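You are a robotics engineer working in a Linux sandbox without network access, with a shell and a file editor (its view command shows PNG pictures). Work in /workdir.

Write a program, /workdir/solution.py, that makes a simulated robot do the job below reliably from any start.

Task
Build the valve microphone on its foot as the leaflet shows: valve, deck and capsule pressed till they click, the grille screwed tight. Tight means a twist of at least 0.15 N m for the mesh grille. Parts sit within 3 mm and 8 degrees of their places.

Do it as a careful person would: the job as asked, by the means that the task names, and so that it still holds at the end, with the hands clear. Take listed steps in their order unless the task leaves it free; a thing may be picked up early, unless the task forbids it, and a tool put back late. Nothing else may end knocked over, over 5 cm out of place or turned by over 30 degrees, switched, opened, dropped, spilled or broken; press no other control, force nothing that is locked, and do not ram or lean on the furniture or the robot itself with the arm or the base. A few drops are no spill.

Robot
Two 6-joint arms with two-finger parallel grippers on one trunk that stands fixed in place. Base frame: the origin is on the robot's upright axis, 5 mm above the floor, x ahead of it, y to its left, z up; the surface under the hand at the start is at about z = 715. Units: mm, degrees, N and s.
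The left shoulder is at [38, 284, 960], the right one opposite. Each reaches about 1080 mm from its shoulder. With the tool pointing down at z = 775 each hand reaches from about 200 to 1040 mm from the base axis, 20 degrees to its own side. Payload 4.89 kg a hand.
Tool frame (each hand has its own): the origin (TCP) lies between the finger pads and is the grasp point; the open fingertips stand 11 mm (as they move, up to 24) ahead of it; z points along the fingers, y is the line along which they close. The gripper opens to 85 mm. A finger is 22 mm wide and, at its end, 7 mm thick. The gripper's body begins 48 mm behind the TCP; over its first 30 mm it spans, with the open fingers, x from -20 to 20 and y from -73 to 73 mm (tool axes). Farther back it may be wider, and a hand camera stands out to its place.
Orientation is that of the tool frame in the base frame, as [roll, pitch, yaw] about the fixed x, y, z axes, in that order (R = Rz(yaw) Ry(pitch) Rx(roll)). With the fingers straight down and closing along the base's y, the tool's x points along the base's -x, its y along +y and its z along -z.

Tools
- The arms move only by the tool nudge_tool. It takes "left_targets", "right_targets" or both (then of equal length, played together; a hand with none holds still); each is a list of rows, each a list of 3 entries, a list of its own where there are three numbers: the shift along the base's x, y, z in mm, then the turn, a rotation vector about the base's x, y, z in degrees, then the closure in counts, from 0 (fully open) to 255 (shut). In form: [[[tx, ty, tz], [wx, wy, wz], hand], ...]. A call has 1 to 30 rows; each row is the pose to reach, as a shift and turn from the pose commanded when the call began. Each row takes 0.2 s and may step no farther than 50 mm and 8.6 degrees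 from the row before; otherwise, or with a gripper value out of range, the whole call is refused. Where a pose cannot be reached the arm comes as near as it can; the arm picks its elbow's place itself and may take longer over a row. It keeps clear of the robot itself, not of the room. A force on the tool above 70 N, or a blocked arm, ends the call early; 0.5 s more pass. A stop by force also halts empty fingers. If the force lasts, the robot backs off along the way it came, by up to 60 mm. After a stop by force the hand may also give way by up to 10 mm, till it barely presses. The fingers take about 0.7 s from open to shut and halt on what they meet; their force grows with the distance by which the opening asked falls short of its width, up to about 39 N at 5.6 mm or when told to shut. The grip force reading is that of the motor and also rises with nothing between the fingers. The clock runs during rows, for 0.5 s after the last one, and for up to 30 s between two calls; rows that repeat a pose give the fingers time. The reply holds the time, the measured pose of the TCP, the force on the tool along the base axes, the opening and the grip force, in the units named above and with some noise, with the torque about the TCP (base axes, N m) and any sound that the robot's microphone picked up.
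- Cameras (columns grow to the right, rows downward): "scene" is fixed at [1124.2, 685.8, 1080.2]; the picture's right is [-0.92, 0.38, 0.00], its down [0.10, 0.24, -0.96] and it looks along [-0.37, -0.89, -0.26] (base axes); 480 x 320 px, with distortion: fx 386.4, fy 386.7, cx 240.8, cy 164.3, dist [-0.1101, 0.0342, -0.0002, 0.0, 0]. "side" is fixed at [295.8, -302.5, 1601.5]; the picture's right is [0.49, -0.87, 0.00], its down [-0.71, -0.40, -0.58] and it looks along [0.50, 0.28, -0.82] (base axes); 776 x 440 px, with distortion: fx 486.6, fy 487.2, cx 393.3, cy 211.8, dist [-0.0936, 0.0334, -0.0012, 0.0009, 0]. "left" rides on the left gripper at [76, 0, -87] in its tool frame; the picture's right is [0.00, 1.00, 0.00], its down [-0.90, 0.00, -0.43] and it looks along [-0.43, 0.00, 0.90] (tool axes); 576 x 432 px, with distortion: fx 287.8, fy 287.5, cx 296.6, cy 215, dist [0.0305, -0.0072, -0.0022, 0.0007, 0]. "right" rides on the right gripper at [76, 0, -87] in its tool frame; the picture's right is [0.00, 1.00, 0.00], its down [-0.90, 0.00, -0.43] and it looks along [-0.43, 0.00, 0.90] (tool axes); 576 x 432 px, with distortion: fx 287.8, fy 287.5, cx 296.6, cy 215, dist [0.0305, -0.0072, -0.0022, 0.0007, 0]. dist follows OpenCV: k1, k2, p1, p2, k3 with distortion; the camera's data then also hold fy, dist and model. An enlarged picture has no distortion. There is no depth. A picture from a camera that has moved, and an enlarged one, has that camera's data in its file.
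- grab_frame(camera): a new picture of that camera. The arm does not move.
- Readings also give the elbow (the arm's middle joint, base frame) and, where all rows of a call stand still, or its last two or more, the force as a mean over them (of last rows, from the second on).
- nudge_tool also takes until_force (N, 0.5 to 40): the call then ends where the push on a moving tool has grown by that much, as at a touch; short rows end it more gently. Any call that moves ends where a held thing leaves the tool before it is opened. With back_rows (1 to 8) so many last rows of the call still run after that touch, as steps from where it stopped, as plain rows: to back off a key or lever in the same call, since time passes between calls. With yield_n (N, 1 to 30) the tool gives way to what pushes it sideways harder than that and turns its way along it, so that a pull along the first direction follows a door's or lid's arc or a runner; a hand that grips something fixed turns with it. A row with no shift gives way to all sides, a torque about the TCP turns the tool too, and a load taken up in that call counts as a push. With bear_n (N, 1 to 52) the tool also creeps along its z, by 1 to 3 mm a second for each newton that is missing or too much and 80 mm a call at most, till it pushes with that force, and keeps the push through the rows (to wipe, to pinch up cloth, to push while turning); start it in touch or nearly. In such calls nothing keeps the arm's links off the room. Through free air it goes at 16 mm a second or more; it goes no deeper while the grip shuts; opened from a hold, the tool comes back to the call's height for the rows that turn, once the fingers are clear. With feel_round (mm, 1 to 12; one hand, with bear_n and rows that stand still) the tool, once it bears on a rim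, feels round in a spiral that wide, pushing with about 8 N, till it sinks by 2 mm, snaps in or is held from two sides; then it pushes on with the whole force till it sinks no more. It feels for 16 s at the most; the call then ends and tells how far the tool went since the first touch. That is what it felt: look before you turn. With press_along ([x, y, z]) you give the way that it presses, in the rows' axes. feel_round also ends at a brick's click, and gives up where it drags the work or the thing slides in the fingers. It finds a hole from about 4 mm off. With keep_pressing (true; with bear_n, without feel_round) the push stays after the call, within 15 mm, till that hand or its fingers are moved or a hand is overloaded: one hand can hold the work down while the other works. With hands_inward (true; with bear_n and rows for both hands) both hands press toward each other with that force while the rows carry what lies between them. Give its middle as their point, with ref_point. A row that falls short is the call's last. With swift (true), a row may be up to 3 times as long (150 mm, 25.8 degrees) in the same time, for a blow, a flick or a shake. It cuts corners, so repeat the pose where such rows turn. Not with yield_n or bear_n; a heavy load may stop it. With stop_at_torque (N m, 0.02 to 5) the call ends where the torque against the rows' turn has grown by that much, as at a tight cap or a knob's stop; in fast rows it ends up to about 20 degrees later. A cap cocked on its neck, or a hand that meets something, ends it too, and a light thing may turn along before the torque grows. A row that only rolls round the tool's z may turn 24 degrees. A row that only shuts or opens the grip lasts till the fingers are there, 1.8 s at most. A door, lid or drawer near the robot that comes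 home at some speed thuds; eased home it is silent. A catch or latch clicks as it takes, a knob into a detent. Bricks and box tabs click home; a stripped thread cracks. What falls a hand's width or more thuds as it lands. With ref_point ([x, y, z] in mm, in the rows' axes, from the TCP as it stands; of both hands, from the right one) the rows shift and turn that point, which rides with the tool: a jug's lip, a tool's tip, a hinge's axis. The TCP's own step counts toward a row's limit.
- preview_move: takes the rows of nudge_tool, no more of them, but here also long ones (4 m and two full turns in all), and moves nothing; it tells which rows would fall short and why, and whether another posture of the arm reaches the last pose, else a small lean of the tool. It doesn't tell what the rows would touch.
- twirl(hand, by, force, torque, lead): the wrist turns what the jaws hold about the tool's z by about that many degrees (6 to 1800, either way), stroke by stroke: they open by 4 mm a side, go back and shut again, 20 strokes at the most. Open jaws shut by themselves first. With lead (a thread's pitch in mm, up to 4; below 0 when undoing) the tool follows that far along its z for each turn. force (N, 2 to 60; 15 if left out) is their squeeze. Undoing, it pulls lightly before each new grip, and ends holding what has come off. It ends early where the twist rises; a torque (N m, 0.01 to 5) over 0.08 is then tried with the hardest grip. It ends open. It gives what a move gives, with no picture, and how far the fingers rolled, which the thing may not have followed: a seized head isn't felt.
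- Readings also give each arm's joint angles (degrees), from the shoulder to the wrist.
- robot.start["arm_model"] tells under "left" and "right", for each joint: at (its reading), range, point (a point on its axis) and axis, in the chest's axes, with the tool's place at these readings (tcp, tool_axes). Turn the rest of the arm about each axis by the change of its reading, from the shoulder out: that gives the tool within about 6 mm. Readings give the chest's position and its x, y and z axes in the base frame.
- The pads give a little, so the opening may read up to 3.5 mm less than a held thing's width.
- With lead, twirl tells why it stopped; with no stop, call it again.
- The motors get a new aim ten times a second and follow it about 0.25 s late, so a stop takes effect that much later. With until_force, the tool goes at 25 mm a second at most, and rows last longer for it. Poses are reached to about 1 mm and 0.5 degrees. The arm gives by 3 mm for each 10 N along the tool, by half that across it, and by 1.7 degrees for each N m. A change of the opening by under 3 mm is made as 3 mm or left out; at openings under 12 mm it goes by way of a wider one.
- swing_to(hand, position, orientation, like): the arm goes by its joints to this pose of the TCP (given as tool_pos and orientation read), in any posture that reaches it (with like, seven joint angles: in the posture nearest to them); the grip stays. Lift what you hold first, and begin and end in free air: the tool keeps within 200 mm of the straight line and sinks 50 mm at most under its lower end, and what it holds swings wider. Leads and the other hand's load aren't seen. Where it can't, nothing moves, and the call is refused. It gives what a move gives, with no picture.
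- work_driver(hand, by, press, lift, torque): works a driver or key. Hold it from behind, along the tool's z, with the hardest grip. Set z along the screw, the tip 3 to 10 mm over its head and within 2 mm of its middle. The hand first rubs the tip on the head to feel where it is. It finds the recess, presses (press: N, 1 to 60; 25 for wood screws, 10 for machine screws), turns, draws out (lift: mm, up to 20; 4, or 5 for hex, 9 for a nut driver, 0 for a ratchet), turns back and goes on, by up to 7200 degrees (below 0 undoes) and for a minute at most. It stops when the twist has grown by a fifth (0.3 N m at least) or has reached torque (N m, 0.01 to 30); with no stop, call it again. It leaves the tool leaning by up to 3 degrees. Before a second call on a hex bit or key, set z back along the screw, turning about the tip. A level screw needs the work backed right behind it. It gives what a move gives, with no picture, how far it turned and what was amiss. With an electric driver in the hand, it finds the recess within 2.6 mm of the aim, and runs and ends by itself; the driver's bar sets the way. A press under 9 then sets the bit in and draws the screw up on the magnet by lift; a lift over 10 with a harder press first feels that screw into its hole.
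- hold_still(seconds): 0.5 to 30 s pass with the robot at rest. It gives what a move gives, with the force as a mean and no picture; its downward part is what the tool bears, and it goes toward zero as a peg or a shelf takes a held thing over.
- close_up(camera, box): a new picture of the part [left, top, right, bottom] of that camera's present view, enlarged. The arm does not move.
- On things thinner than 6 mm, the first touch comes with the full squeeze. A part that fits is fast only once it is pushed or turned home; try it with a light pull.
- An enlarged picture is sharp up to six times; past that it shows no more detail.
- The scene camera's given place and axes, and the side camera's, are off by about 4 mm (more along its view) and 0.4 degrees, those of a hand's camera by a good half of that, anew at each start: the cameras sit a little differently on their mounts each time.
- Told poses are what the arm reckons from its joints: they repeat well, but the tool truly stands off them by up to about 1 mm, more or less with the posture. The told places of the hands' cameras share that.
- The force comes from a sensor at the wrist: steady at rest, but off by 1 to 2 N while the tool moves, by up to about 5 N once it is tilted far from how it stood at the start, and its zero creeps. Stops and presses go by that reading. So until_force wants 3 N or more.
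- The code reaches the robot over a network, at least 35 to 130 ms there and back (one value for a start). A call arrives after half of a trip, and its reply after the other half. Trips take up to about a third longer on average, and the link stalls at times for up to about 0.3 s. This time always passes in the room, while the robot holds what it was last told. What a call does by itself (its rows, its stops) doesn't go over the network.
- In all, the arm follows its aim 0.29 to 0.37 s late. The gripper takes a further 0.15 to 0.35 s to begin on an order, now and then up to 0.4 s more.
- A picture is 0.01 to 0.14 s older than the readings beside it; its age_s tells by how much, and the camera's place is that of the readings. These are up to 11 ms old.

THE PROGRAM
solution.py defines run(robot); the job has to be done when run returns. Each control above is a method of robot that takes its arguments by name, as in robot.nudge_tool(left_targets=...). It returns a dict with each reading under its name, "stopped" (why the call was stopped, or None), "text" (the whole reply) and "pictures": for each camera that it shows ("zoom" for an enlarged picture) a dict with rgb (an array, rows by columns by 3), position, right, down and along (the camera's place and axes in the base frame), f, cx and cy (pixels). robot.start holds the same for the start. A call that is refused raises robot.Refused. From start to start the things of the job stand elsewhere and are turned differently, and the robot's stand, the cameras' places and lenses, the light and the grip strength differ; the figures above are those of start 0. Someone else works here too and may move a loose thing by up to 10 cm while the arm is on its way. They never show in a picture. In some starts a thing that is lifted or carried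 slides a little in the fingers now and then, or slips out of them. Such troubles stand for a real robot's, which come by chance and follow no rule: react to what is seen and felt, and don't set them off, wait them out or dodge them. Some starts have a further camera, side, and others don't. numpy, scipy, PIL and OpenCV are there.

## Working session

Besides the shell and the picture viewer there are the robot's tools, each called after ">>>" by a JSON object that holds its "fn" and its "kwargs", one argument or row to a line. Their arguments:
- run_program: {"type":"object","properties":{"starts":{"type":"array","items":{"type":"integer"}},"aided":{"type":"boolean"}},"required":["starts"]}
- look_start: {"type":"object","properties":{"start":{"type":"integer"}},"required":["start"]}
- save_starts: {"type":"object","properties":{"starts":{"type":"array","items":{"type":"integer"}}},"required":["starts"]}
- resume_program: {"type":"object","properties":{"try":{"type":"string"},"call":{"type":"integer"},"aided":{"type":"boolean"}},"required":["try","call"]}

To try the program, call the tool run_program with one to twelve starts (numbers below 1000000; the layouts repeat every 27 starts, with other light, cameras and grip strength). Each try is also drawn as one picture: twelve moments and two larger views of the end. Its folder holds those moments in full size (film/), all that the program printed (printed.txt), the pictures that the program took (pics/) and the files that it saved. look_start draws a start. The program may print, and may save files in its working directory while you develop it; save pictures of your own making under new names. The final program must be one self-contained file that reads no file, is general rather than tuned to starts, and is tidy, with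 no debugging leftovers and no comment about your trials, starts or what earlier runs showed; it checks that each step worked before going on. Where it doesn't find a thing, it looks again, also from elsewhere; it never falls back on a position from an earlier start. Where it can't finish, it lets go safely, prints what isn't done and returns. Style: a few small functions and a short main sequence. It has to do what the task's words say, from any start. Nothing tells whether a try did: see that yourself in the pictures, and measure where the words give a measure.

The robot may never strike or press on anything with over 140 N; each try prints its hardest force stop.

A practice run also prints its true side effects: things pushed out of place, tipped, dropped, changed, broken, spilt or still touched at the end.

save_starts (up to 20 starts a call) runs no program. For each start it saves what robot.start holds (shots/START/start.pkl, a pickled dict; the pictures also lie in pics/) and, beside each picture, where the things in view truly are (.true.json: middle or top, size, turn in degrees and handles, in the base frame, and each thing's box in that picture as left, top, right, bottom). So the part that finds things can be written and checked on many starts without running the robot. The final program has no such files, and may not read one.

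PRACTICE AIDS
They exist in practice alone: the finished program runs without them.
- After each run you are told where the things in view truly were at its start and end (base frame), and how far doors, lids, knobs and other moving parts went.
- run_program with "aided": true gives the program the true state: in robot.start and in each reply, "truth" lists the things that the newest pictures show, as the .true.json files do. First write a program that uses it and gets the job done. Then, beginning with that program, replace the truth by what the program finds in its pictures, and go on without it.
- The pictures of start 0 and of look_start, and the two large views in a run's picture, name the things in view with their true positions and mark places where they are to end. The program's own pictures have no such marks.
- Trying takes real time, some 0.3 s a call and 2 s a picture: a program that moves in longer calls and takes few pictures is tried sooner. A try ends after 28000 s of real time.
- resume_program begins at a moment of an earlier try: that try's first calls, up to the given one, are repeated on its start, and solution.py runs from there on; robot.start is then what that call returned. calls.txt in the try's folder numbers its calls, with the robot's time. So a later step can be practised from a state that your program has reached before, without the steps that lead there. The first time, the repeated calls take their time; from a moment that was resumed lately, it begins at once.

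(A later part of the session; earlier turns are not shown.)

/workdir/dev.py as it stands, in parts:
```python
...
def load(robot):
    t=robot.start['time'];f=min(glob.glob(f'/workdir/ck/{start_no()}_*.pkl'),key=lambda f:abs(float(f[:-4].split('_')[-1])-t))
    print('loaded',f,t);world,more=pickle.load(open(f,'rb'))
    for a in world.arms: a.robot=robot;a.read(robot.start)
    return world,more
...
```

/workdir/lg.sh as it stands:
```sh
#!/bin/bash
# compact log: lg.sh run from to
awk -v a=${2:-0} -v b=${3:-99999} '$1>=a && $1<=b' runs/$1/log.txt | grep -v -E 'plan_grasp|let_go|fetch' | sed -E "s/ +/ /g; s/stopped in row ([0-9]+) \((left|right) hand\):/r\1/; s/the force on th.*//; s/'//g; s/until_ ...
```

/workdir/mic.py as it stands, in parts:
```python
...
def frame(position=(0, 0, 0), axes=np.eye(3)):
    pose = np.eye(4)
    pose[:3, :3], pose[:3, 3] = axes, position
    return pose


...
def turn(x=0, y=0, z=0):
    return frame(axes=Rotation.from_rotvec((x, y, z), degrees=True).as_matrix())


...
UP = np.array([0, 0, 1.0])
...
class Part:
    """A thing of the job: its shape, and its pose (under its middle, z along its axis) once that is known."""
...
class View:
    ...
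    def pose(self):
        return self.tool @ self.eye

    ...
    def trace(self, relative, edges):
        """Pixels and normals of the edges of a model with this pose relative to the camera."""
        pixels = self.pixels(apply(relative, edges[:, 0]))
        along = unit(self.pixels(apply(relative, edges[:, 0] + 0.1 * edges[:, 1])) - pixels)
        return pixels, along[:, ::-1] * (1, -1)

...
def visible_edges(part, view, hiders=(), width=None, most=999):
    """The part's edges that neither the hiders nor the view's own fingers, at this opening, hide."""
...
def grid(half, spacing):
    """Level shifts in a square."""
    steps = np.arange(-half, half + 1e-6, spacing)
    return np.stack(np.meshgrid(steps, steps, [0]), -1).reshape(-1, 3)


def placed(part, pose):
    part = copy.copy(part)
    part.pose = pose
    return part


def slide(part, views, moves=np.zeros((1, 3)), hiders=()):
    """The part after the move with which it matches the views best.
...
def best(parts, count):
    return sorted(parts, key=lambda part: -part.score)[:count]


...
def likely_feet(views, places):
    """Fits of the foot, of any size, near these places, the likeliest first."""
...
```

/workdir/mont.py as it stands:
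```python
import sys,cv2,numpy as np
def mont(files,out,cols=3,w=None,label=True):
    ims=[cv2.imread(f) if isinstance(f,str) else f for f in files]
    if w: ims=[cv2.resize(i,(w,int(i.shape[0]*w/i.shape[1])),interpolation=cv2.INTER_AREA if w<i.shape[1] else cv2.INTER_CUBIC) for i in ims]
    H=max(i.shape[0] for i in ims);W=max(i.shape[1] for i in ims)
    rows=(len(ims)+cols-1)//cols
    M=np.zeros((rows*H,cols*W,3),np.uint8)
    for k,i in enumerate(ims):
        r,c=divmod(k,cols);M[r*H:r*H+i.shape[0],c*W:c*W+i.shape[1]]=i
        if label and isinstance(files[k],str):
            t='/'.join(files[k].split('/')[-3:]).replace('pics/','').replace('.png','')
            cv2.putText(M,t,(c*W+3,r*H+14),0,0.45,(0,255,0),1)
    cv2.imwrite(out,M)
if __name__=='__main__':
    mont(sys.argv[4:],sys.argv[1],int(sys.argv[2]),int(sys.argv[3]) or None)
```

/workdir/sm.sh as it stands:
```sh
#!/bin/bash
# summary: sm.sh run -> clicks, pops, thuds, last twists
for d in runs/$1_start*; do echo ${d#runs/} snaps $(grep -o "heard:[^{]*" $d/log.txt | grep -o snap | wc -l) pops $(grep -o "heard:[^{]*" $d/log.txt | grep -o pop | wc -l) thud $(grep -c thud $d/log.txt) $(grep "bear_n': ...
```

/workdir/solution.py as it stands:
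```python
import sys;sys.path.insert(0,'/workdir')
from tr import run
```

>>> {"fn": "run_program", "kwargs": {
  "starts": [114,133,134,135,136,137,138,139,140,141]
}}

```text
start 114: the program ran to its end; ended at 1111 s after 601 calls; force stops 0; side effects: none; picture: runs/104_start114/film.png
truly, at the start (base frame, mm): transformer can middle [966.0, -173.0, 752.0], turned -83.0 degrees; round circuit card middle [962.0, -222.0, 749.0], turned -167.0 degrees; trim ring middle [498.0, -75.0, 734.0], turned -8.0 degrees; body tube middle [620.0, -146.0, 782.0], turned 153.0 degrees; foam windscreen middle [672.0, -38.0, 767.0], turned 104.0 degrees; miniature valve middle [910.0, -92.0, 764.0], turned 177.0 degrees; capsule deck middle [890.0, 43.0, 738.0], turned -170.0 degrees; microphone capsule middle [832.0, -189.0, 751.0], turned 1.0 degrees; mesh grille middle [554.0, 44.0, 753.0], turned -96.0 degrees; coiled lead middle [390.0, -450.0, 1139.0], turned -93.0 degrees; yellow duster middle [471.0, -245.0, 747.0], its own corners [[377.0, -241.0, 730.0], [483.0, -232.0, 730.0], [563.0, -318.0, 730.0], [386.0, -306.0, 730.0]], 30% lying open
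truly, at the end (base frame, mm): transformer can middle [804.0, -86.0, 801.0], turned -49.0 degrees; round circuit card middle [803.0, -86.0, 818.0], turned -3.0 degrees; trim ring middle [803.0, -85.0, 789.0], turned -14.0 degrees; body tube middle [803.0, -85.0, 835.0], turned 175.0 degrees; foam windscreen middle [803.0, -85.0, 914.0], turned 111.0 degrees; miniature valve middle [803.0, -86.0, 836.0], turned -155.0 degrees; capsule deck middle [803.0, -86.0, 875.0], turned 176.0 degrees; microphone capsule middle [803.0, -86.0, 886.0], turned -2.0 degrees; mesh grille middle [803.0, -86.0, 900.0], turned -68.0 degrees; coiled lead middle [390.0, -450.0, 1139.0], turned -93.0 degrees
built 9 t 1110.7 real 1554 gril@438 foam@564 MB 252

start 133: the program ran to its end; ended at 4133 s after 2305 calls; force stops 0; side effects: none; picture: runs/104_start133/film.png
truly, at the start (base frame, mm): transformer can middle [923.0, 149.0, 737.0], turned -110.0 degrees; round circuit card middle [755.0, 0.0, 733.0], turned 100.0 degrees; trim ring middle [659.0, -121.0, 726.0], turned 112.0 degrees; body tube middle [793.0, -132.0, 768.0], turned 123.0 degrees; foam windscreen middle [881.0, -160.0, 752.0], turned -136.0 degrees; miniature valve middle [934.0, 44.0, 748.0], turned -136.0 degrees; capsule deck middle [782.0, 73.0, 722.0], turned -65.0 degrees; microphone capsule middle [1007.0, 165.0, 723.0], turned 154.0 degrees; mesh grille middle [641.0, -229.0, 738.0], turned -148.0 degrees; yellow duster middle [761.0, -380.0, 731.0], its own corners [[695.0, -447.0, 714.0], [759.0, -362.0, 714.0], [876.0, -360.0, 714.0], [749.0, -484.0, 714.0]], 30% lying open; microphone foot middle [863.0, -26.0, 793.0], turned -136.0 degrees; coiled lead middle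 [858.0, -578.0, 1123.0], turned -46.0 degrees; microphone job board middle [881.0, -44.0, 719.0], turned -136.0 degrees
truly, at the end (base frame, mm): transformer can middle [864.0, -28.0, 787.0], turned 150.0 degrees; round circuit card middle [864.0, -28.0, 805.0], turned 35.0 degrees; trim ring middle [864.0, -28.0, 775.0], turned 5.0 degrees; body tube middle [864.0, -28.0, 822.0], turned -79.0 degrees; foam windscreen middle [883.0, -161.0, 752.0], turned -135.0 degrees; miniature valve middle [864.0, -28.0, 824.0], turned 107.0 degrees; capsule deck middle [864.0, -28.0, 863.0], turned -143.0 degrees; microphone capsule middle [864.0, -28.0, 875.0], turned -43.0 degrees; mesh grille middle [864.0, -28.0, 893.0], turned -122.0 degrees; microphone foot middle [864.0, -28.0, 793.0], turned 36.0 degrees
Mishap: the deck cannot be put there with this grip
Mishap: the deck came loose under the grille
Mishap: the deck came loose under the grille
Mishap: the deck came loose under the grille
Mishap: the deck came loose under the grille
Mishap: the deck came loose under the grille
Mishap: the deck came loose under the grille
Mishap: the deck came loose under the grille
Mishap: the deck came loose under the grille
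EXC RuntimeError('too many mishaps')
built 7 t 4132.2 real 5477 tube@402 gril@431 MB 287

start 134: the program ran to its end; ended at 940 s after 592 calls; force stops 0; side effects: none; picture: runs/104_start134/film.png
truly, at the start (base frame, mm): transformer can middle [896.0, 176.0, 723.0], turned 54.0 degrees; round circuit card middle [722.0, 71.0, 719.0], turned -44.0 degrees; trim ring middle [589.0, -65.0, 717.0], turned 125.0 degrees; body tube middle [710.0, -176.0, 768.0], turned 171.0 degrees; foam windscreen middle [812.0, -204.0, 751.0], turned -130.0 degrees; miniature valve middle [853.0, 16.0, 748.0], turned -130.0 degrees; capsule deck middle [687.0, -14.0, 729.0], turned 46.0 degrees; microphone capsule middle [919.0, -121.0, 734.0], turned -49.0 degrees; mesh grille middle [612.0, -241.0, 744.0], turned 63.0 degrees; yellow duster middle [720.0, -431.0, 729.0], its own corners [[661.0, -504.0, 712.0], [716.0, -413.0, 712.0], [832.0, -399.0, 712.0], [719.0, -535.0, 712.0]], 30% lying open; microphone foot middle [784.0, -68.0, 795.0], turned -130.0 degrees
truly, at the end (base frame, mm): transformer can middle [784.0, -67.0, 789.0], turned 110.0 degrees; round circuit card middle [784.0, -66.0, 808.0], turned -130.0 degrees; trim ring middle [784.0, -66.0, 776.0], turned 141.0 degrees; body tube middle [784.0, -67.0, 826.0], turned -165.0 degrees; foam windscreen middle [784.0, -66.0, 913.0], turned -135.0 degrees; miniature valve middle [784.0, -66.0, 828.0], turned -107.0 degrees; capsule deck middle [784.0, -67.0, 870.0], turned 50.0 degrees; microphone capsule middle [784.0, -67.0, 882.0], turned -61.0 degrees; mesh grille middle [784.0, -67.0, 897.0], turned 27.0 degrees; coiled lead middle [837.0, -617.0, 1121.0], turned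 -40.0 degrees
Mishap: the foam slipped out of the fingers
built 9 t 939.8 real 1413 gril@392 foam@485 MB 281

start 135: the program ran to its end; ended at 981 s after 555 calls; force stops 0; side effects: none; picture: runs/104_start135/film.png
truly, at the start (base frame, mm): transformer can middle [974.0, 111.0, 727.0], turned -136.0 degrees; round circuit card middle [714.0, 28.0, 723.0], turned -38.0 degrees; trim ring middle [582.0, -246.0, 721.0], turned 54.0 degrees; body tube middle [667.0, -282.0, 760.0], turned 162.0 degrees; foam windscreen middle [829.0, -211.0, 755.0], turned -53.0 degrees; miniature valve middle [884.0, 16.0, 751.0], turned -134.0 degrees; capsule deck middle [877.0, 109.0, 736.0], turned 45.0 degrees; microphone capsule middle [996.0, 10.0, 737.0], turned 98.0 degrees; mesh grille middle [641.0, -57.0, 747.0], turned 157.0 degrees; yellow duster middle [724.0, -417.0, 733.0], its own corners [[660.0, -485.0, 716.0], [721.0, -399.0, 716.0], [838.0, -393.0, 716.0], [715.0, -520.0, 716.0]], 30% lying open; coiled lead middle [828.0, -610.0, 1125.0], turned -44.0 degrees
truly, at the end (base frame, mm): transformer can middle [811.0, -59.0, 792.0], turned -102.0 degrees; round circuit card middle [811.0, -59.0, 812.0], turned 46.0 degrees; trim ring middle [811.0, -60.0, 779.0], turned 93.0 degrees; body tube middle [811.0, -60.0, 830.0], turned 145.0 degrees; foam windscreen middle [812.0, -59.0, 918.0], turned -56.0 degrees; miniature valve middle [811.0, -59.0, 831.0], turned -111.0 degrees; capsule deck middle [811.0, -59.0, 874.0], turned 46.0 degrees; microphone capsule middle [811.0, -59.0, 886.0], turned 59.0 degrees; mesh grille middle [811.0, -59.0, 902.0], turned -147.0 degrees; coiled lead middle [828.0, -610.0, 1125.0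], turned -44.0 degrees; yellow duster middle [724.0, -417.0, 733.0], its own corners [[660.0, -485.0, 716.0], [721.0, -399.0, 716.0], [838.0, -393.0, 716.0], [715.0, -520.0, 716.0]], 30% lying open
built 9 t 981.0 real 1340 gril@412 foam@517 MB 253

start 136: the program ran to its end; ended at 885 s after 520 calls; force stops 0; side effects: none; picture: runs/104_start136/film.png
truly, at the start (base frame, mm): transformer can middle [813.0, 196.0, 737.0], turned -18.0 degrees; round circuit card middle [833.0, -7.0, 745.0], turned 118.0 degrees; trim ring middle [636.0, 220.0, 731.0], turned -92.0 degrees; body tube middle [629.0, 13.0, 779.0], turned -67.0 degrees; foam windscreen middle [574.0, 105.0, 752.0], turned 130.0 degrees; miniature valve middle [934.0, 96.0, 761.0], turned -178.0 degrees; capsule deck middle [958.0, -66.0, 735.0], turned 86.0 degrees; microphone capsule middle [919.0, 234.0, 736.0], turned 61.0 degrees; mesh grille middle [659.0, 106.0, 763.0], turned -98.0 degrees; coiled lead middle [454.0, -313.0, 1136.0], turned -88.0 degrees; yellow duster middle [514.0, -102.0, 744.0], its own corners [[420.0, -107.0, 727.0], [525.0, -87.0, 727.0], [613.0, -164.0, 727.0], [436.0, -170.0, 727.0]], 30% lying open
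truly, at the end (base frame, mm): transformer can middle [828.0, 91.0, 798.0], turned 72.0 degrees; round circuit card middle [828.0, 92.0, 816.0], turned -179.0 degrees; trim ring middle [828.0, 92.0, 786.0], turned -115.0 degrees; body tube middle [829.0, 92.0, 832.0], turned -66.0 degrees; foam windscreen middle [828.0, 92.0, 912.0], turned 132.0 degrees; miniature valve middle [828.0, 92.0, 834.0], turned -155.0 degrees; capsule deck middle [828.0, 92.0, 872.0], turned -177.0 degrees; microphone capsule middle [828.0, 92.0, 883.0], turned 60.0 degrees; mesh grille middle [828.0, 92.0, 898.0], turned -33.0 degrees; coiled lead middle [454.0, -313.0, 1136.0], turned -89.0 degrees
built 9 t 884.8 real 1187 gril@376 foam@484 MB 253

start 137: the program ran to its end; ended at 993 s after 539 calls; force stops 0; side effects: none; picture: runs/104_start137/film.png
truly, at the start (base frame, mm): transformer can middle [951.0, 402.0, 727.0], turned 89.0 degrees; round circuit card middle [825.0, 444.0, 731.0], turned 58.0 degrees; trim ring middle [659.0, 118.0, 733.0], turned 89.0 degrees; body tube middle [797.0, -22.0, 757.0], turned -81.0 degrees; foam windscreen middle [869.0, 133.0, 754.0], turned -94.0 degrees; miniature valve middle [773.0, 329.0, 750.0], turned -94.0 degrees; capsule deck middle [636.0, 278.0, 725.0], turned -41.0 degrees; microphone capsule middle [954.0, 306.0, 726.0], turned -149.0 degrees; mesh grille middle [713.0, -21.0, 741.0], turned -88.0 degrees; microphone foot middle [767.0, 225.0, 792.0], turned -94.0 degrees; capsule holder middle [876.0, 323.0, 734.0], turned -94.0 degrees; microphone job board middle [792.0, 223.0, 723.0], turned -94.0 degrees
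truly, at the end (base frame, mm): transformer can middle [768.0, 225.0, 787.0], turned -99.0 degrees; round circuit card middle [768.0, 225.0, 804.0], turned 86.0 degrees; trim ring middle [767.0, 225.0, 775.0], turned 173.0 degrees; body tube middle [768.0, 225.0, 819.0], turned -85.0 degrees; foam windscreen middle [768.0, 224.0, 897.0], turned -92.0 degrees; miniature valve middle [768.0, 225.0, 821.0], turned -168.0 degrees; capsule deck middle [768.0, 224.0, 858.0], turned -93.0 degrees; microphone capsule middle [768.0, 224.0, 869.0], turned -152.0 degrees; mesh grille middle [768.0, 224.0, 883.0], turned 94.0 degrees
built 9 t 992.6 real 1400 gril@418 foam@505 MB 256

start 138: the program ran to its end; ended at 950 s after 522 calls; force stops 0; side effects: none; picture: runs/104_start138/film.png
truly, at the start (base frame, mm): transformer can middle [680.0, -178.0, 737.0], turned -49.0 degrees; round circuit card middle [740.0, 139.0, 739.0], turned 80.0 degrees; trim ring middle [591.0, 90.0, 743.0], turned -126.0 degrees; body tube middle [506.0, -44.0, 769.0], turned 90.0 degrees; foam windscreen middle [664.0, -79.0, 764.0], turned 154.0 degrees; miniature valve middle [874.0, 36.0, 761.0], turned -174.0 degrees; capsule deck middle [945.0, 78.0, 747.0], turned 35.0 degrees; microphone capsule middle [888.0, -99.0, 748.0], turned -89.0 degrees; mesh grille middle [516.0, 52.0, 757.0], turned 97.0 degrees; yellow duster middle [468.0, -193.0, 743.0], its own corners [[375.0, -204.0, 726.0], [477.0, -178.0, 726.0], [571.0, -248.0, 726.0], [394.0, -267.0, 726.0]], 30% lying open; coiled lead middle [423.0, -408.0, 1135.0], turned -84.0 degrees; microphone foot middle [766.0, 24.0, 807.0], turned -174.0 degrees; microphone job board middle [769.0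, -2.0, 731.0], turned -174.0 degrees
truly, at the end (base frame, mm): transformer can middle [767.0, 23.0, 801.0], turned 57.0 degrees; round circuit card middle [767.0, 23.0, 820.0], turned -173.0 degrees; trim ring middle [767.0, 23.0, 788.0], turned -166.0 degrees; body tube middle [768.0, 23.0, 837.0], turned 89.0 degrees; foam windscreen middle [767.0, 22.0, 923.0], turned 159.0 degrees; miniature valve middle [767.0, 23.0, 839.0], turned -136.0 degrees; capsule deck middle [767.0, 22.0, 880.0], turned 6.0 degrees; microphone capsule middle [767.0, 22.0, 892.0], turned -51.0 degrees; mesh grille middle [767.0, 22.0, 907.0], turned -40.0 degrees; coiled lead middle [423.0, -408.0, 1135.0], turned -84.0 degrees; yellow duster middle [468.0, -193.0, 743.0], its own corners [[375.0, -204.0, 726.0], [477.0, -178.0, 726.0], [571.0, -248.0, 726.0], [394.0, -267.0, 726.0]], 30% lying open
built 9 t 949.4 real 1293 gril@384 foam@486 MB 258

start 139: the program ran to its end; ended at 1069 s after 632 calls; force stops 0; side effects: none; picture: runs/104_start139/film.png
truly, at the start (base frame, mm): transformer can middle [958.0, -489.0, 733.0], turned -8.0 degrees; round circuit card middle [796.0, -172.0, 729.0], turned 115.0 degrees; trim ring middle [684.0, -398.0, 740.0], turned 102.0 degrees; body tube middle [549.0, -258.0, 765.0], turned -103.0 degrees; foam windscreen middle [639.0, -167.0, 749.0], turned 94.0 degrees; miniature valve middle [915.0, -320.0, 757.0], turned 174.0 degrees; capsule deck middle [1023.0, -261.0, 744.0], turned 25.0 degrees; microphone capsule middle [989.0, -411.0, 744.0], turned -7.0 degrees; mesh grille middle [613.0, -351.0, 760.0], turned 111.0 degrees; yellow duster middle [466.0, -454.0, 740.0], its own corners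 [[373.0, -445.0, 723.0], [479.0, -441.0, 723.0], [555.0, -530.0, 723.0], [379.0, -510.0, 723.0]], 30% lying open; coiled lead middle [376.0, -654.0, 1132.0], turned -96.0 degrees
truly, at the end (base frame, mm): transformer can middle [806.0, -309.0, 797.0], turned 71.0 degrees; round circuit card middle [806.0, -308.0, 815.0], turned 173.0 degrees; trim ring middle [807.0, -308.0, 785.0], turned -157.0 degrees; body tube middle [807.0, -308.0, 833.0], turned -105.0 degrees; foam windscreen middle [807.0, -308.0, 917.0], turned 82.0 degrees; miniature valve middle [806.0, -308.0, 834.0], turned 173.0 degrees; capsule deck middle [806.0, -308.0, 875.0], turned -6.0 degrees; microphone capsule middle [807.0, -308.0, 887.0], turned -5.0 degrees; mesh grille middle [807.0, -308.0, 902.0], turned 102.0 degrees; coiled lead middle [376.0, -654.0, 1132.0], turned -96.0 degrees; yellow duster middle [466.0, -454.0, 740.0], its own corners [[373.0, -445.0, 723.0], [479.0, -441.0, 723.0], [555.0, -530.0, 723.0], [379.0, -510.0, 723.0]], 30% lying open
Mishap: the ring has been moved
built 9 t 1068.6 real 1428 gril@513 foam@599 MB 288

start 140: the program ran to its end; ended at 2538 s after 1394 calls; force stops 0; side effects: none; picture: runs/104_start140/film.png
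truly, at the start (base frame, mm): transformer can middle [925.0, 124.0, 736.0], turned -77.0 degrees; round circuit card middle [1081.0, 325.0, 728.0], turned -33.0 degrees; trim ring middle [660.0, 278.0, 718.0], turned 33.0 degrees; body tube middle [783.0, 117.0, 765.0], turned -102.0 degrees; foam windscreen middle [876.0, 98.0, 750.0], turned -136.0 degrees; miniature valve middle [940.0, 305.0, 747.0], turned -136.0 degrees; capsule deck middle [821.0, 336.0, 729.0], turned -111.0 degrees; microphone capsule middle [1020.0, 452.0, 723.0], turned -102.0 degrees; mesh grille middle [606.0, 70.0, 738.0], turned 119.0 degrees; yellow duster middle [761.0, -122.0, 731.0], its own corners [[695.0, -188.0, 714.0], [760.0, -104.0, 714.0], [877.0, -102.0, 714.0], [749.0, -225.0, 715.0]], 30% lying open; coiled lead middle [858.0, -320.0, 1124.0], turned -46.0 degrees; microphone foot middle [865.0, 231.0, 789.0], turned -136.0 degrees; microphone job board middle [882.0, 214.0, 719.0], turned -136.0 degrees
truly, at the end (base frame, mm): transformer can middle [865.0, 231.0, 784.0], turned -54.0 degrees; round circuit card middle [865.0, 232.0, 801.0], turned 44.0 degrees; trim ring middle [865.0, 232.0, 772.0], turned 18.0 degrees; body tube middle [865.0, 232.0, 817.0], turned -108.0 degrees; foam windscreen middle [866.0, 231.0, 896.0], turned -142.0 degrees; miniature valve middle [865.0, 232.0, 819.0], turned -138.0 degrees; capsule deck middle [866.0, 232.0, 857.0], turned -135.0 degrees; microphone capsule middle [866.0, 232.0, 868.0], turned -100.0 degrees; mesh grille middle [866.0, 232.0, 882.0], turned -85.0 degrees
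Mishap: the foot was not found
Mishap: the foot was not found
Mishap: the foot was not found
Mishap: the grille is not on the foot
Mishap: the deck came loose under the grille
built 9 t 2538.1 real 3799 gril@984 foam@1354 MB 418

start 141: the simulator could not run this start; take another
```

```bash
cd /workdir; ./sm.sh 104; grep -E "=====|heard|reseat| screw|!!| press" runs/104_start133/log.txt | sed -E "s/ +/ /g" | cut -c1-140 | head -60
```

```text
104_start114 snaps 4 pops 1 thud 0 0.08 0.1 0.31
104_start133 snaps 12 pops 9 thud 0 0.04 0.01 0.07
104_start134 snaps 4 pops 1 thud 0 0.23 0.32 0.41
104_start135 snaps 4 pops 1 thud 0 0.16 0.2 0.32
104_start136 snaps 3 pops 0 thud 0 0.24 0.26 0.36
104_start137 snaps 3 pops 0 thud 0 0.16 0.27 0.32
104_start138 snaps 4 pops 1 thud 0 0.1 0.1 0.31
104_start139 snaps 4 pops 1 thud 0 0.18 0.28 0.41
104_start140 snaps 5 pops 2 thud 0 0.21 0.48
 170 251.7 ===== can
 199 302.6 ===== card
 233 362.9 ===== valve
 259 407.5 press left valve
 264 420.8 > heard: snap l {'bear_n': 20} [861.9, -26.0, 869.0] F [-0.6, 1.5, 20.4] M [0.14, -0.02, 0.02] w 0.0 
 269 427.5 ===== deck
 287 472.4 !! NoWay the deck cannot be put there with this grip 
 295 487.6 ===== deck
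 324 539.6 > heard: snap l {'until_force': 9} [861.5, -26.3, 881.9] F [1.2, -1.2, -1.1] M [0.17, 0.11, 0.02] w 39.6 stopped in row 6 (left h
 333 548.9 ===== capsule
 359 588.5 press left capsule
 367 608.1 > heard: snap l {'bear_n': 44} [862.3, -25.8, 908.9] F [-5.6, 4.7, 43.3] M [0.34, 0.39, 0.03] w 0.0 
 372 615.0 ===== ring
 402 668.9 ===== tube
 431 720.8 ===== grille
 479 818.7 screw left grille
 581 994.1 > heard: pop l {'bear_n': 12, 'stop_at_torque': 0.09375} [861.7, -25.1, 936.0] F [-0.5, 0.0, 12.2] M [0.17, 0.05, 0.01] w 31.9 
 582 995.1 > heard: snap l {} [861.9, -25.4, 949.3] F [0.0, -0.1, 1.3] M [0.04, 0.02, -0.02] w 31.6 
 613 1048.0 > heard: pop l {'bear_n': 14} [862.4, -26.8, 922.0] F [-2.9, -3.8, 13.9] M [-0.05, 0.06, 0.04] w 47.5 
 614 1049.8 > heard: snap l {} [862.3, -26.7, 922.1] F [0.0, -0.4, 0.6] M [0.05, 0.01, 0.0] w 85.2 
 619 1056.0 > heard: pop l {'bear_n': 14} [861.8, -25.9, 921.8] F [-1.2, -0.2, 14.2] M [0.09, 0.12, 0.13] w 48.0 
 622 1060.0 reseat_deck left grille
 748 1298.7 > heard: snap l {'bear_n': 12} [862.1, -26.1, 922.8] F [0.9, -0.9, 13.0] M [0.17, 0.17, -0.03] w 48.0 
 781 1358.7 !! Trouble the deck came loose under the grille 
 783 1360.5 ===== grille
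 783 1360.5 screw left grille
 801 1390.4 > heard: pop l {'bear_n': 12, 'stop_at_torque': 0.09375} [862.4, -25.6, 938.1] F [-0.6, 0.7, 12.9] M [0.2, 0.04, 0.03] w 31.9 
 804 1394.3 reseat_deck left grille
 822 1426.6 > heard: snap l {'bear_n': 12} [862.2, -26.4, 921.9] F [0.1, -0.5, 12.9] M [0.1, 0.12, -0.04] w 48.0 
 963 1690.2 !! Trouble the deck came loose under the grille 
1051 1773.5 ===== grille
1051 1773.5 screw left grille
1183 2015.4 > heard: pop l {'bear_n': 14} [861.8, -26.7, 921.2] F [-2.6, -1.3, 13.9] M [0.23, 0.03, 0.08] w 47.2 
1186 2019.5 reseat_deck left grille
1312 2255.5 > heard: snap l {'bear_n': 12} [862.1, -27.4, 922.1] F [2.3, -0.8, 12.9] M [0.07, -0.01, -0.03] w 47.2 
1345 2315.4 !! Trouble the deck came loose under the grille 
1347 2317.2 ===== grille
1347 2317.2 screw left grille
1359 2334.4 > heard: pop l {'bear_n': 14} [861.8, -27.0, 922.0] F [-1.7, -2.3, 14.0] M [0.07, 0.1, 0.04] w 48.0 
1362 2338.8 reseat_deck left grille
1526 2649.4 press left grille
1538 2677.5 !! Trouble the deck came loose under the grille 
1542 2682.0 ===== grille
1542 2682.0 screw left grille
1551 2695.5 reseat_deck left grille
1557 2705.0 > heard: snap l {'bear_n': 12} [861.5, -27.8, 922.1] F [0.9, 1.0, 11.4] M [0.09, 0.17, -0.04] w 47.2 
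1710 2991.7 !! Trouble the deck came loose under the grille 
1799 3077.7 ===== grille
1799 3077.7 screw left grille
1859 3251.8 > heard: pop l {'bear_n': 12, 'stop_at_torque': 0.09375} [862.9, -25.5, 936.8] F [-1.1, -0.8, 13.1] M [0.26, -0.03, 0.0] w 31.9 
1862 3255.9 reseat_deck left grille
1922 3394.1 > heard: snap l {'bear_n': 12} [862.6, -28.3, 922.3] F [1.4, 0.3, 13.0] M [0.06, 0.22, -0.02] w 48.0 
1949 3451.3 !! Trouble the deck came loose under the grille 
1951 3453.1 ===== grille
1951 3453.1 screw left grille
1987 3531.7 > heard: pop l {'bear_n': 14} [862.2, -28.5, 922.4] F [-0.7, 0.8, 13.2] M [0.1, 0.16, 0.01] w 47.5 
1990 3535.9 reseat_deck left grille
2020 3606.8 > heard: snap l {'bear_n': 12} [862.1, -28.7, 922.8] F [0.9, 0.8, 12.2] M [-0.01, 0.14, -0.02] w 48.0 
2077 3734.6 !! Trouble the deck came loose under the grille 
2079 3736.4 ===== grille
```

```bash
cd /workdir && W=150 ./lg.sh 104_start140 0 720 | head -50
```

```text
 6 3.2 map_bench
 90 102.1 find_foot
 100 137.6 fit#2 find_foot foot 4 0.16 [-0.31 0.44 0.03] [0. -0. 2.06] sw -0.00
 110 165.5 fit#4 find_foot foot 4 0.07 [3.88 0.5 -5.05] [0. -0. -2.05] sw -0.00
 121 197.9 fit#6 find_foot foot 4 0.05 [-1.06 -1.5 16.76] [-0. -0. -2.91] sw -0.00
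 132 227.8 fit#8 find_foot foot 4 0.09 [0.17 2.75 -10.42] [0. -0. 2.34] sw -0.00
 143 260.2 fit#10 find_foot foot 4 0.14 [8.31 2.42 13.42] [-0. -0. 0.15] sw -0.00
 153 287.9 fit#12 find_foot foot 4 0.13 [-0.69 5.65 10.78] [-0. -0. -1.59] sw 0.00
 153 287.9 !! Trouble the foot was not found 
 153 287.9 empty_hands
 161 294.1 map_bench
 245 397.5 find_foot
 255 436.7 fit#14 find_foot foot 4 0.19 [-0.15 0.7 0.58] [-0. -0. 2.27] sw -0.00
 265 460.6 fit#16 find_foot foot 4 0.07 [2.94 -2.58 -15.44] [0. 0. -3.22] sw -0.00
 276 491.0 fit#18 find_foot foot 4 0.04 [-0.36 4.79 -15.23] [0. 0. 3.96] sw -0.00
 287 524.4 fit#20 find_foot foot 4 0.04 [-3.59 6.71 -15.47] [-0. -0. 5.75] sw -0.00
 297 550.8 fit#22 find_foot foot 4 0.09 [6.26 7.81 -6.8] [-0. 0. -1.03] sw 0.00
 307 578.2 fit#24 find_foot foot 4 0.09 [0.6 0.83 -14.66] [-0. -0. 4.11] sw 0.00
 307 578.2 !! Trouble the foot was not found 
 307 578.2 empty_hands
 315 584.3 map_bench
 399 697.2 find_foot
 409 737.9 fit#26 find_foot foot 4 0.19 [0.15 1.17 0.31] [0. -0. -2.69] sw -0.00
 419 761.7 fit#28 find_foot foot 4 0.07 [2.26 -2.73 -14.12] [0. 0. -4.71] sw -0.00
 429 788.8 fit#30 find_foot foot 4 0.08 [1.64 4.3 0.67] [0. 0. -3.41] sw -0.00
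 441 824.1 fit#32 find_foot foot 4 0.03 [-4.59 -3.04 -10.7] [-0. -0. 4.35] sw 0.00
 452 854.7 fit#34 find_foot foot 4 0.04 [5.23 -1.17 -19.56] [0. -0. 2.85] sw -0.00
 463 883.9 fit#36 find_foot foot 4 0.09 [0.91 -1.8 -1.05] [0. 0.01 1.35] sw 0.00
 463 883.9 !! Trouble the foot was not found 
 463 883.9 empty_hands
 471 890.4 map_bench
 556 1013.2 find_foot
 566 1060.6 fit#38 find_foot foot 4 0.18 [-0.09 1.23 -1.05] [-0. -0. -2.95] sw 0.00
 576 1086.9 fit#40 find_foot foot 4 0.40 [1.21 1.44 -0.27] [0. -0.01 -0.28] sw -0.01
 576 1086.9 find_parts
```

```bash
cd /workdir; python3 mont.py v/a.png 4 480 runs/104_start140/dbg/001_* runs/104_start140/dbg/002_* runs/104_start140/dbg/039_* runs/104_start140/dbg/040_*; grep -n "left 0\|left 1" runs/104_start140/log.txt | head -1 | cut -c1-200
```

```text
37: 746 1292.8  left 0.9579277819828059 {'foot': [865.0, 232.0, 789.0], 'tube': [783.0, 118.0, 765.0], 'ring': [660.0, 278.0, 719.0], 'foam': [876.0, 99.0, 750.0], 'deck': [821.0, 336.0, 729.0], 'hold
```

View /workdir/v/a.png

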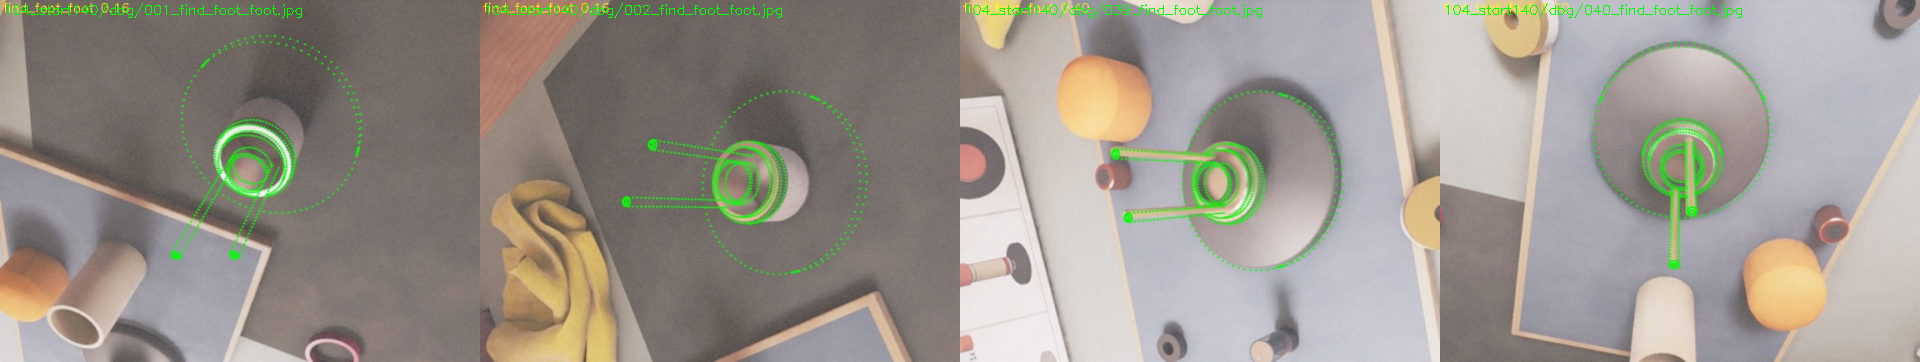

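```bash
cd /workdir && cat > t63.py <<'EOF'
from dev import *
w=pickle.load(open('runs/104_start140/w153.pkl','rb'));print(w.table)
views=[s.view for s in w.scans if s.view.pose[2,2]<-.5]
ims=[]
f=Part('foot',.958,frame((865,231.5,725))@turn(z=-136));f.spin_known=True
for v in views:
    im=(np.sqrt(v.rgb[...,::-1]/255)*255).astype('u1').copy()
    for q in v.trace(inv(v.pose)@f.pose,visible_edges(f,v,most=60))[0]: cv2.circle(im,tuple(np.round(q).astype(int).tolist()),0,(0,255,0),-1)
    ims.append(im);print(slide(f,[v],grid(6,1)).score)
cv2.imwrite('v/a.png',np.vstack([np.hstack(ims[:2]),np.hstack(ims[2:4])]))
places = grid(480, 80) + (780, 0, w.table + 14);places=places[abs(places[:, 0] - 780) < 250]
moves=np.vstack([grid(40, 3.2) + UP * z for z in (-5, 3)])
for k,g in enumerate(best([slide(placed(foot, frame(place)), views, moves) for foot in [Part('foot', size) for size in (0.94, 1, 1.06)] for place in places], 300)):
    if k<12 or norm(g.middle-f.middle)<25: print(k,g.pose[:3,3],g.size,round(g.score,3))
for g in likely_feet(views,places): print(g.middle,g.size,g.score)
EOF
python3 t63.py
```

```text
713.5
0.03595702105729037
0.22221230225241864
0.03504419071789094
0.14630736074139994
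0 [602.4  68.8 722.5] 0.94 0.213
1 [628.  289.6 722.5] 1.06 0.195
2 [605.6  68.8 722.5] 1 0.193
3 [628.  289.6 730.5] 1 0.19
4 [631.2 286.4 722.5] 0.94 0.187
5 [551.2 462.4 730.5] 1.06 0.15
6 [557.6 468.8 722.5] 1 0.149
7 [807.2 142.4 730.5] 0.94 0.149
8 [554.4 465.6 730.5] 0.94 0.148
9 [804.  142.4 730.5] 1 0.147
10 [ 644.  -331.2  722.5] 0.94 0.14
11 [602.4  68.8 722.5] 1.06 0.137
49 [852.  235.2 730.5] 0.94 0.089
53 [858.4 235.2 722.5] 1 0.087
63 [855.2 235.2 722.5] 1.06 0.082
[605.49  69.34 783.34] 0.9829390358117157 0.2793285181356031
[626.27 289.02 792.66] 1.013343732915956 0.2468372520249912
[ 645.92 -330.8   782.23] 0.8996884415019167 0.2068430287398517
[805.95 139.93 797.77] 0.9684793712981394 0.14796019800820084
[555.46 464.63 794.6 ] 1.009653804921644 0.11543991881937632
[556.3  460.26 806.95] 1.0781196688577872 0.09531651525954203
```

View /workdir/v/a.png

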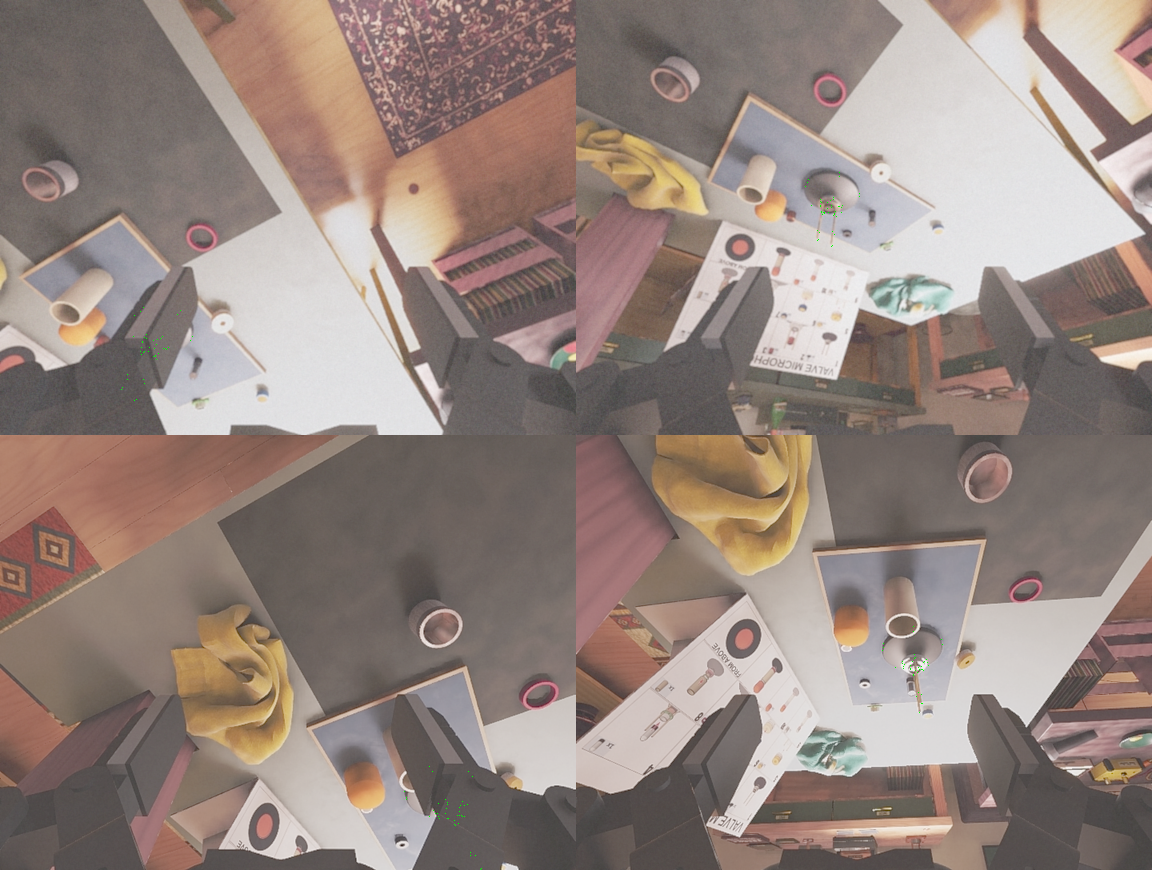

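```bash
cd /workdir; cat mk.py; cat src/p7*.py
```

```text
import glob,sys
src=''.join(open(f).read() for f in sorted(glob.glob('/workdir/src/p*.py')))
open('/workdir/mic.py','w').write(src)
if 'final' in sys.argv: open('/workdir/solution.py','w').write(src)
print(src.count('\n'),'lines')


# ---------------------------------------------------------------- the survey

def scan(world, arm, spread=50):
    """Measure what the hand's camera sees, by two small moves toward the other arm and upward."""
    start, views = arm.pose, [arm.look()]
    across = start[:3, 1] * np.sign(start[:3, 1] @ (-0.5, -arm.side, 0))
    for move in (across, across / 2 - 0.9 * (start @ arm.eye)[:3, 1]):
        arm.go(shift(*move * spread) @ start)
        views.append(arm.look())
    world.scans.append(Scan(views, world.arms))
    arm.go(start)


def redraw(world):
    """Map what the scans show besides the known parts."""
    for seen, part in itertools.product(world.scans, world.parts.values()):
        seen.points = seen.points[part.distance(seen.points) > 30]
    points = cloud(world.scans)
    if world.board is None:
        world.table = table_height(points)
    world.clutter = Clutter(points, world.table, world.scans)


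def draw_back(arm):
    """Take the hand a little toward the arm's base: the one way that is sure to be free."""
    out = (arm.pose[:3, 3] - arm_base(arm.side)) * (1, 1, 0)
    arm.go(shift(*-unit(out) * np.clip(norm(out) - 280, 0, 60)) @ arm.pose, mm=12)


def map_bench(world):
    """Look round with the wrists alone, before the arms are moved through unknown space."""
    for arm in world.arms:
        draw_back(arm)
        home = arm.joints
        looks = [(*home[:3], home[1] + home[2] + raised, 90 + inward, -rolled)
                 for raised, inward, rolled in ((0, 0, 0), (22, 10, 20), (45, 42, 35))]
        for _ in visit(world, arm, chain(arm.side, np.array(looks))[0]):
            scan(world, arm)
        travel(world, arm, chain(arm.side, home)[0])
    redraw(world)


def map_towers(world):
    """Let the arm with more room look at what towers over the bench, before and after the other arm draws back."""
    towers = world.clutter.towers
    gaps = cdist([chain(arm.side, arm.joints)[1][2][1][:2] for arm in world.arms], towers)
    cramped = np.percentile(gaps, 30, axis=1).argmin()
    arm, tower = world.arms[1 - cramped], np.r_[towers[gaps[cramped].argmin()], 1200]
    for count in (2, 3):
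        for _ in visit(world, arm, viewpoints(world, arm, tower, (480, 560, 640), count, (70, 85), (0,), 90)):
            scan(world, arm, 65)
        redraw(world)
        for each in (arm, world.partner(arm)):
            park(world, each, tower + (500, 0, 0))


def park(world, arm, point):
    """Draw the arm back to where it has room, and is out of the other arm's way to the point."""
    poses = np.array([frame((x, arm.side * y, z)) @ DOWN for x in (260, 320, 400, 480) for y in range(50, 501, 50)
                      for z in (1100, 1200) if norm((x, y) - arm_base(1)[:2]) > 255])
    joints, way = joints_for(arm.side, poses), np.linspace(arm_base(-arm.side), point, 30)[:, None, :2]
    merit = (6 * np.minimum(world.clearance(arm, joints, ignore=SIDES), 80)
             + np.minimum(norm(poses[:, :2, 3] - way, axis=2).min(0), 500)
             - 0.2 * norm(poses[:, :3, 3] - arm.pose[:3, 3], axis=1) - np.nan_to_num(abs(joints - arm.joints)[:, 0]))
    if not any(norm(np.concatenate(difference(arm.pose, pose))) < 5 for pose in poses[merit > merit.max() - 40]):
        next(visit(world, arm, poses[np.argsort(-merit)[:12]]), None)


def views_of(world, arm, point, radius, distances, count, room=35):
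    """Enlarged pictures of what lies round a point, from several sides."""
    poses = viewpoints(world, arm, point, distances, count, room=room)
    return [arm.look(point, radius) for _ in visit(world, arm, poses)]


def find_foot(world):
    """Find the foot, choose the arm that builds on it, and measure the foot and that arm's camera together."""
    views = [seen.view for seen in world.scans if seen.view.pose[2, 2] < -0.5]
    places = grid(480, 80) + (780, 0, world.table + 14)
    for foot in likely_feet(views, places[abs(places[:, 0] - 780) < 250]):
        for arm in world.arms:
            park(world, arm, foot.middle)
        arm = max(world.arms, key=lambda arm: len(viewpoints(world, arm, foot.middle, [290], 999)) + 6 * arm.side)
        views = views_of(world, arm, foot.middle, 100, [290], 4)
        if len(views) > 2 and locate(foot, views, [5, 5, 5, 0.01, 0.01, 3, 0.01], width=85, slack=15, reaches=(2, 1)):
            foot = spun(foot, views)
            eye = arm.eye
            for _ in range(2):
                foot, support = calibrate_on_foot(arm, foot, views)
            if support > 0.6:
                world.parts['foot'], world.builder, world.size = foot, arm, foot.size
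                return
            arm.eye = eye
    raise Trouble('the foot was not found')


def seek_foot(world, arm):
    """Find the foot again after it has been moved."""
    foot, others = world.foot, world.others(world.foot)
    park(world, world.partner(arm), foot.middle)
    views = views_of(world, arm, foot.middle, 190, [400], 3)
    moves = grid(130, 2.6)
    moves[:, 2] = world.level(foot.middle + moves) - foot.pose[2, 3]
    foot = spun(slide(foot, views, moves), views)
    views = views_of(world, arm, foot.middle, foot.reach + 10, (290, 340), 3)
    locate(foot, views, [5, 5, 2, 0.01, 0.01, 3, 0.01], hiders=others, width=arm.width, slack=8, reaches=(2, 1))
    foot = spun(foot, views)
    if locate(foot, views, [2, 2, 1, 0.01, 0.01, 3, 0.01], hiders=others, width=arm.width) < 0.45:
        raise Trouble('the foot was not found again')
    world.parts['foot'] = foot


def find_parts(world, wanted):
    """Seek all loose parts over the board, then farther round while any of the wanted ones is missing."""
    foot, builder, views = world.foot, world.builder, []
    middle = world.board[0] if world.board else foot.pose
    rounds = [(builder, [(-140, 0, 0), (150, 0, 0)], 3, 200, 0.83),
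              (builder, [(-260, -150, 0), (-260, 150, 0), (280, 150, 0), (280, -150, 0)], 2, 400, 0.8),
              (world.partner(builder), [(-200, 0, 0), (200, 0, 0)], 3, 400, 0.72)]
    last_seen = [world.parts[name].middle for name in wanted if name in world.parts]
    for arm, spots, count, margin, least in rounds:
        park(world, world.partner(arm), foot.middle)
        for spot in [*apply(middle, np.array(spots)), *last_seen[:not views]]:
            views += [arm.look_closely() for _ in visit(world, arm, viewpoints(world, arm, spot, [400], count))]
        if world.board is None:
            world.board, world.table = find_board(foot, views), foot.pose[2, 3] - BOARD_THICKNESS
        places, known, world.parts = foot.pose[:3, 3] + grid(600, 100), world.parts, {'foot': foot}
        recognise(world, world.to_do + ['holder'], views, places[world.beyond_board(places) < margin], least)
        missing = [name for name in wanted if name not in world.parts]
        world.parts = {**known, **world.parts}
        if not missing:
            break
    redraw(world)
    return not missing


def survey(world):
    for arm in world.arms:
        calibrate_by_pads(arm)
    map_bench(world)
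    if len(world.clutter.towers):
        map_towers(world)
    find_foot(world)
    find_parts(world, SEATS)
    pose, half = world.board
    known = [*apply(pose, grid(1, 2) * (*half, 0)), *(part.middle for part in world.parts.values())]
    world.ground = cv2.convexHull(np.float32(known)[:, :2].copy())
```

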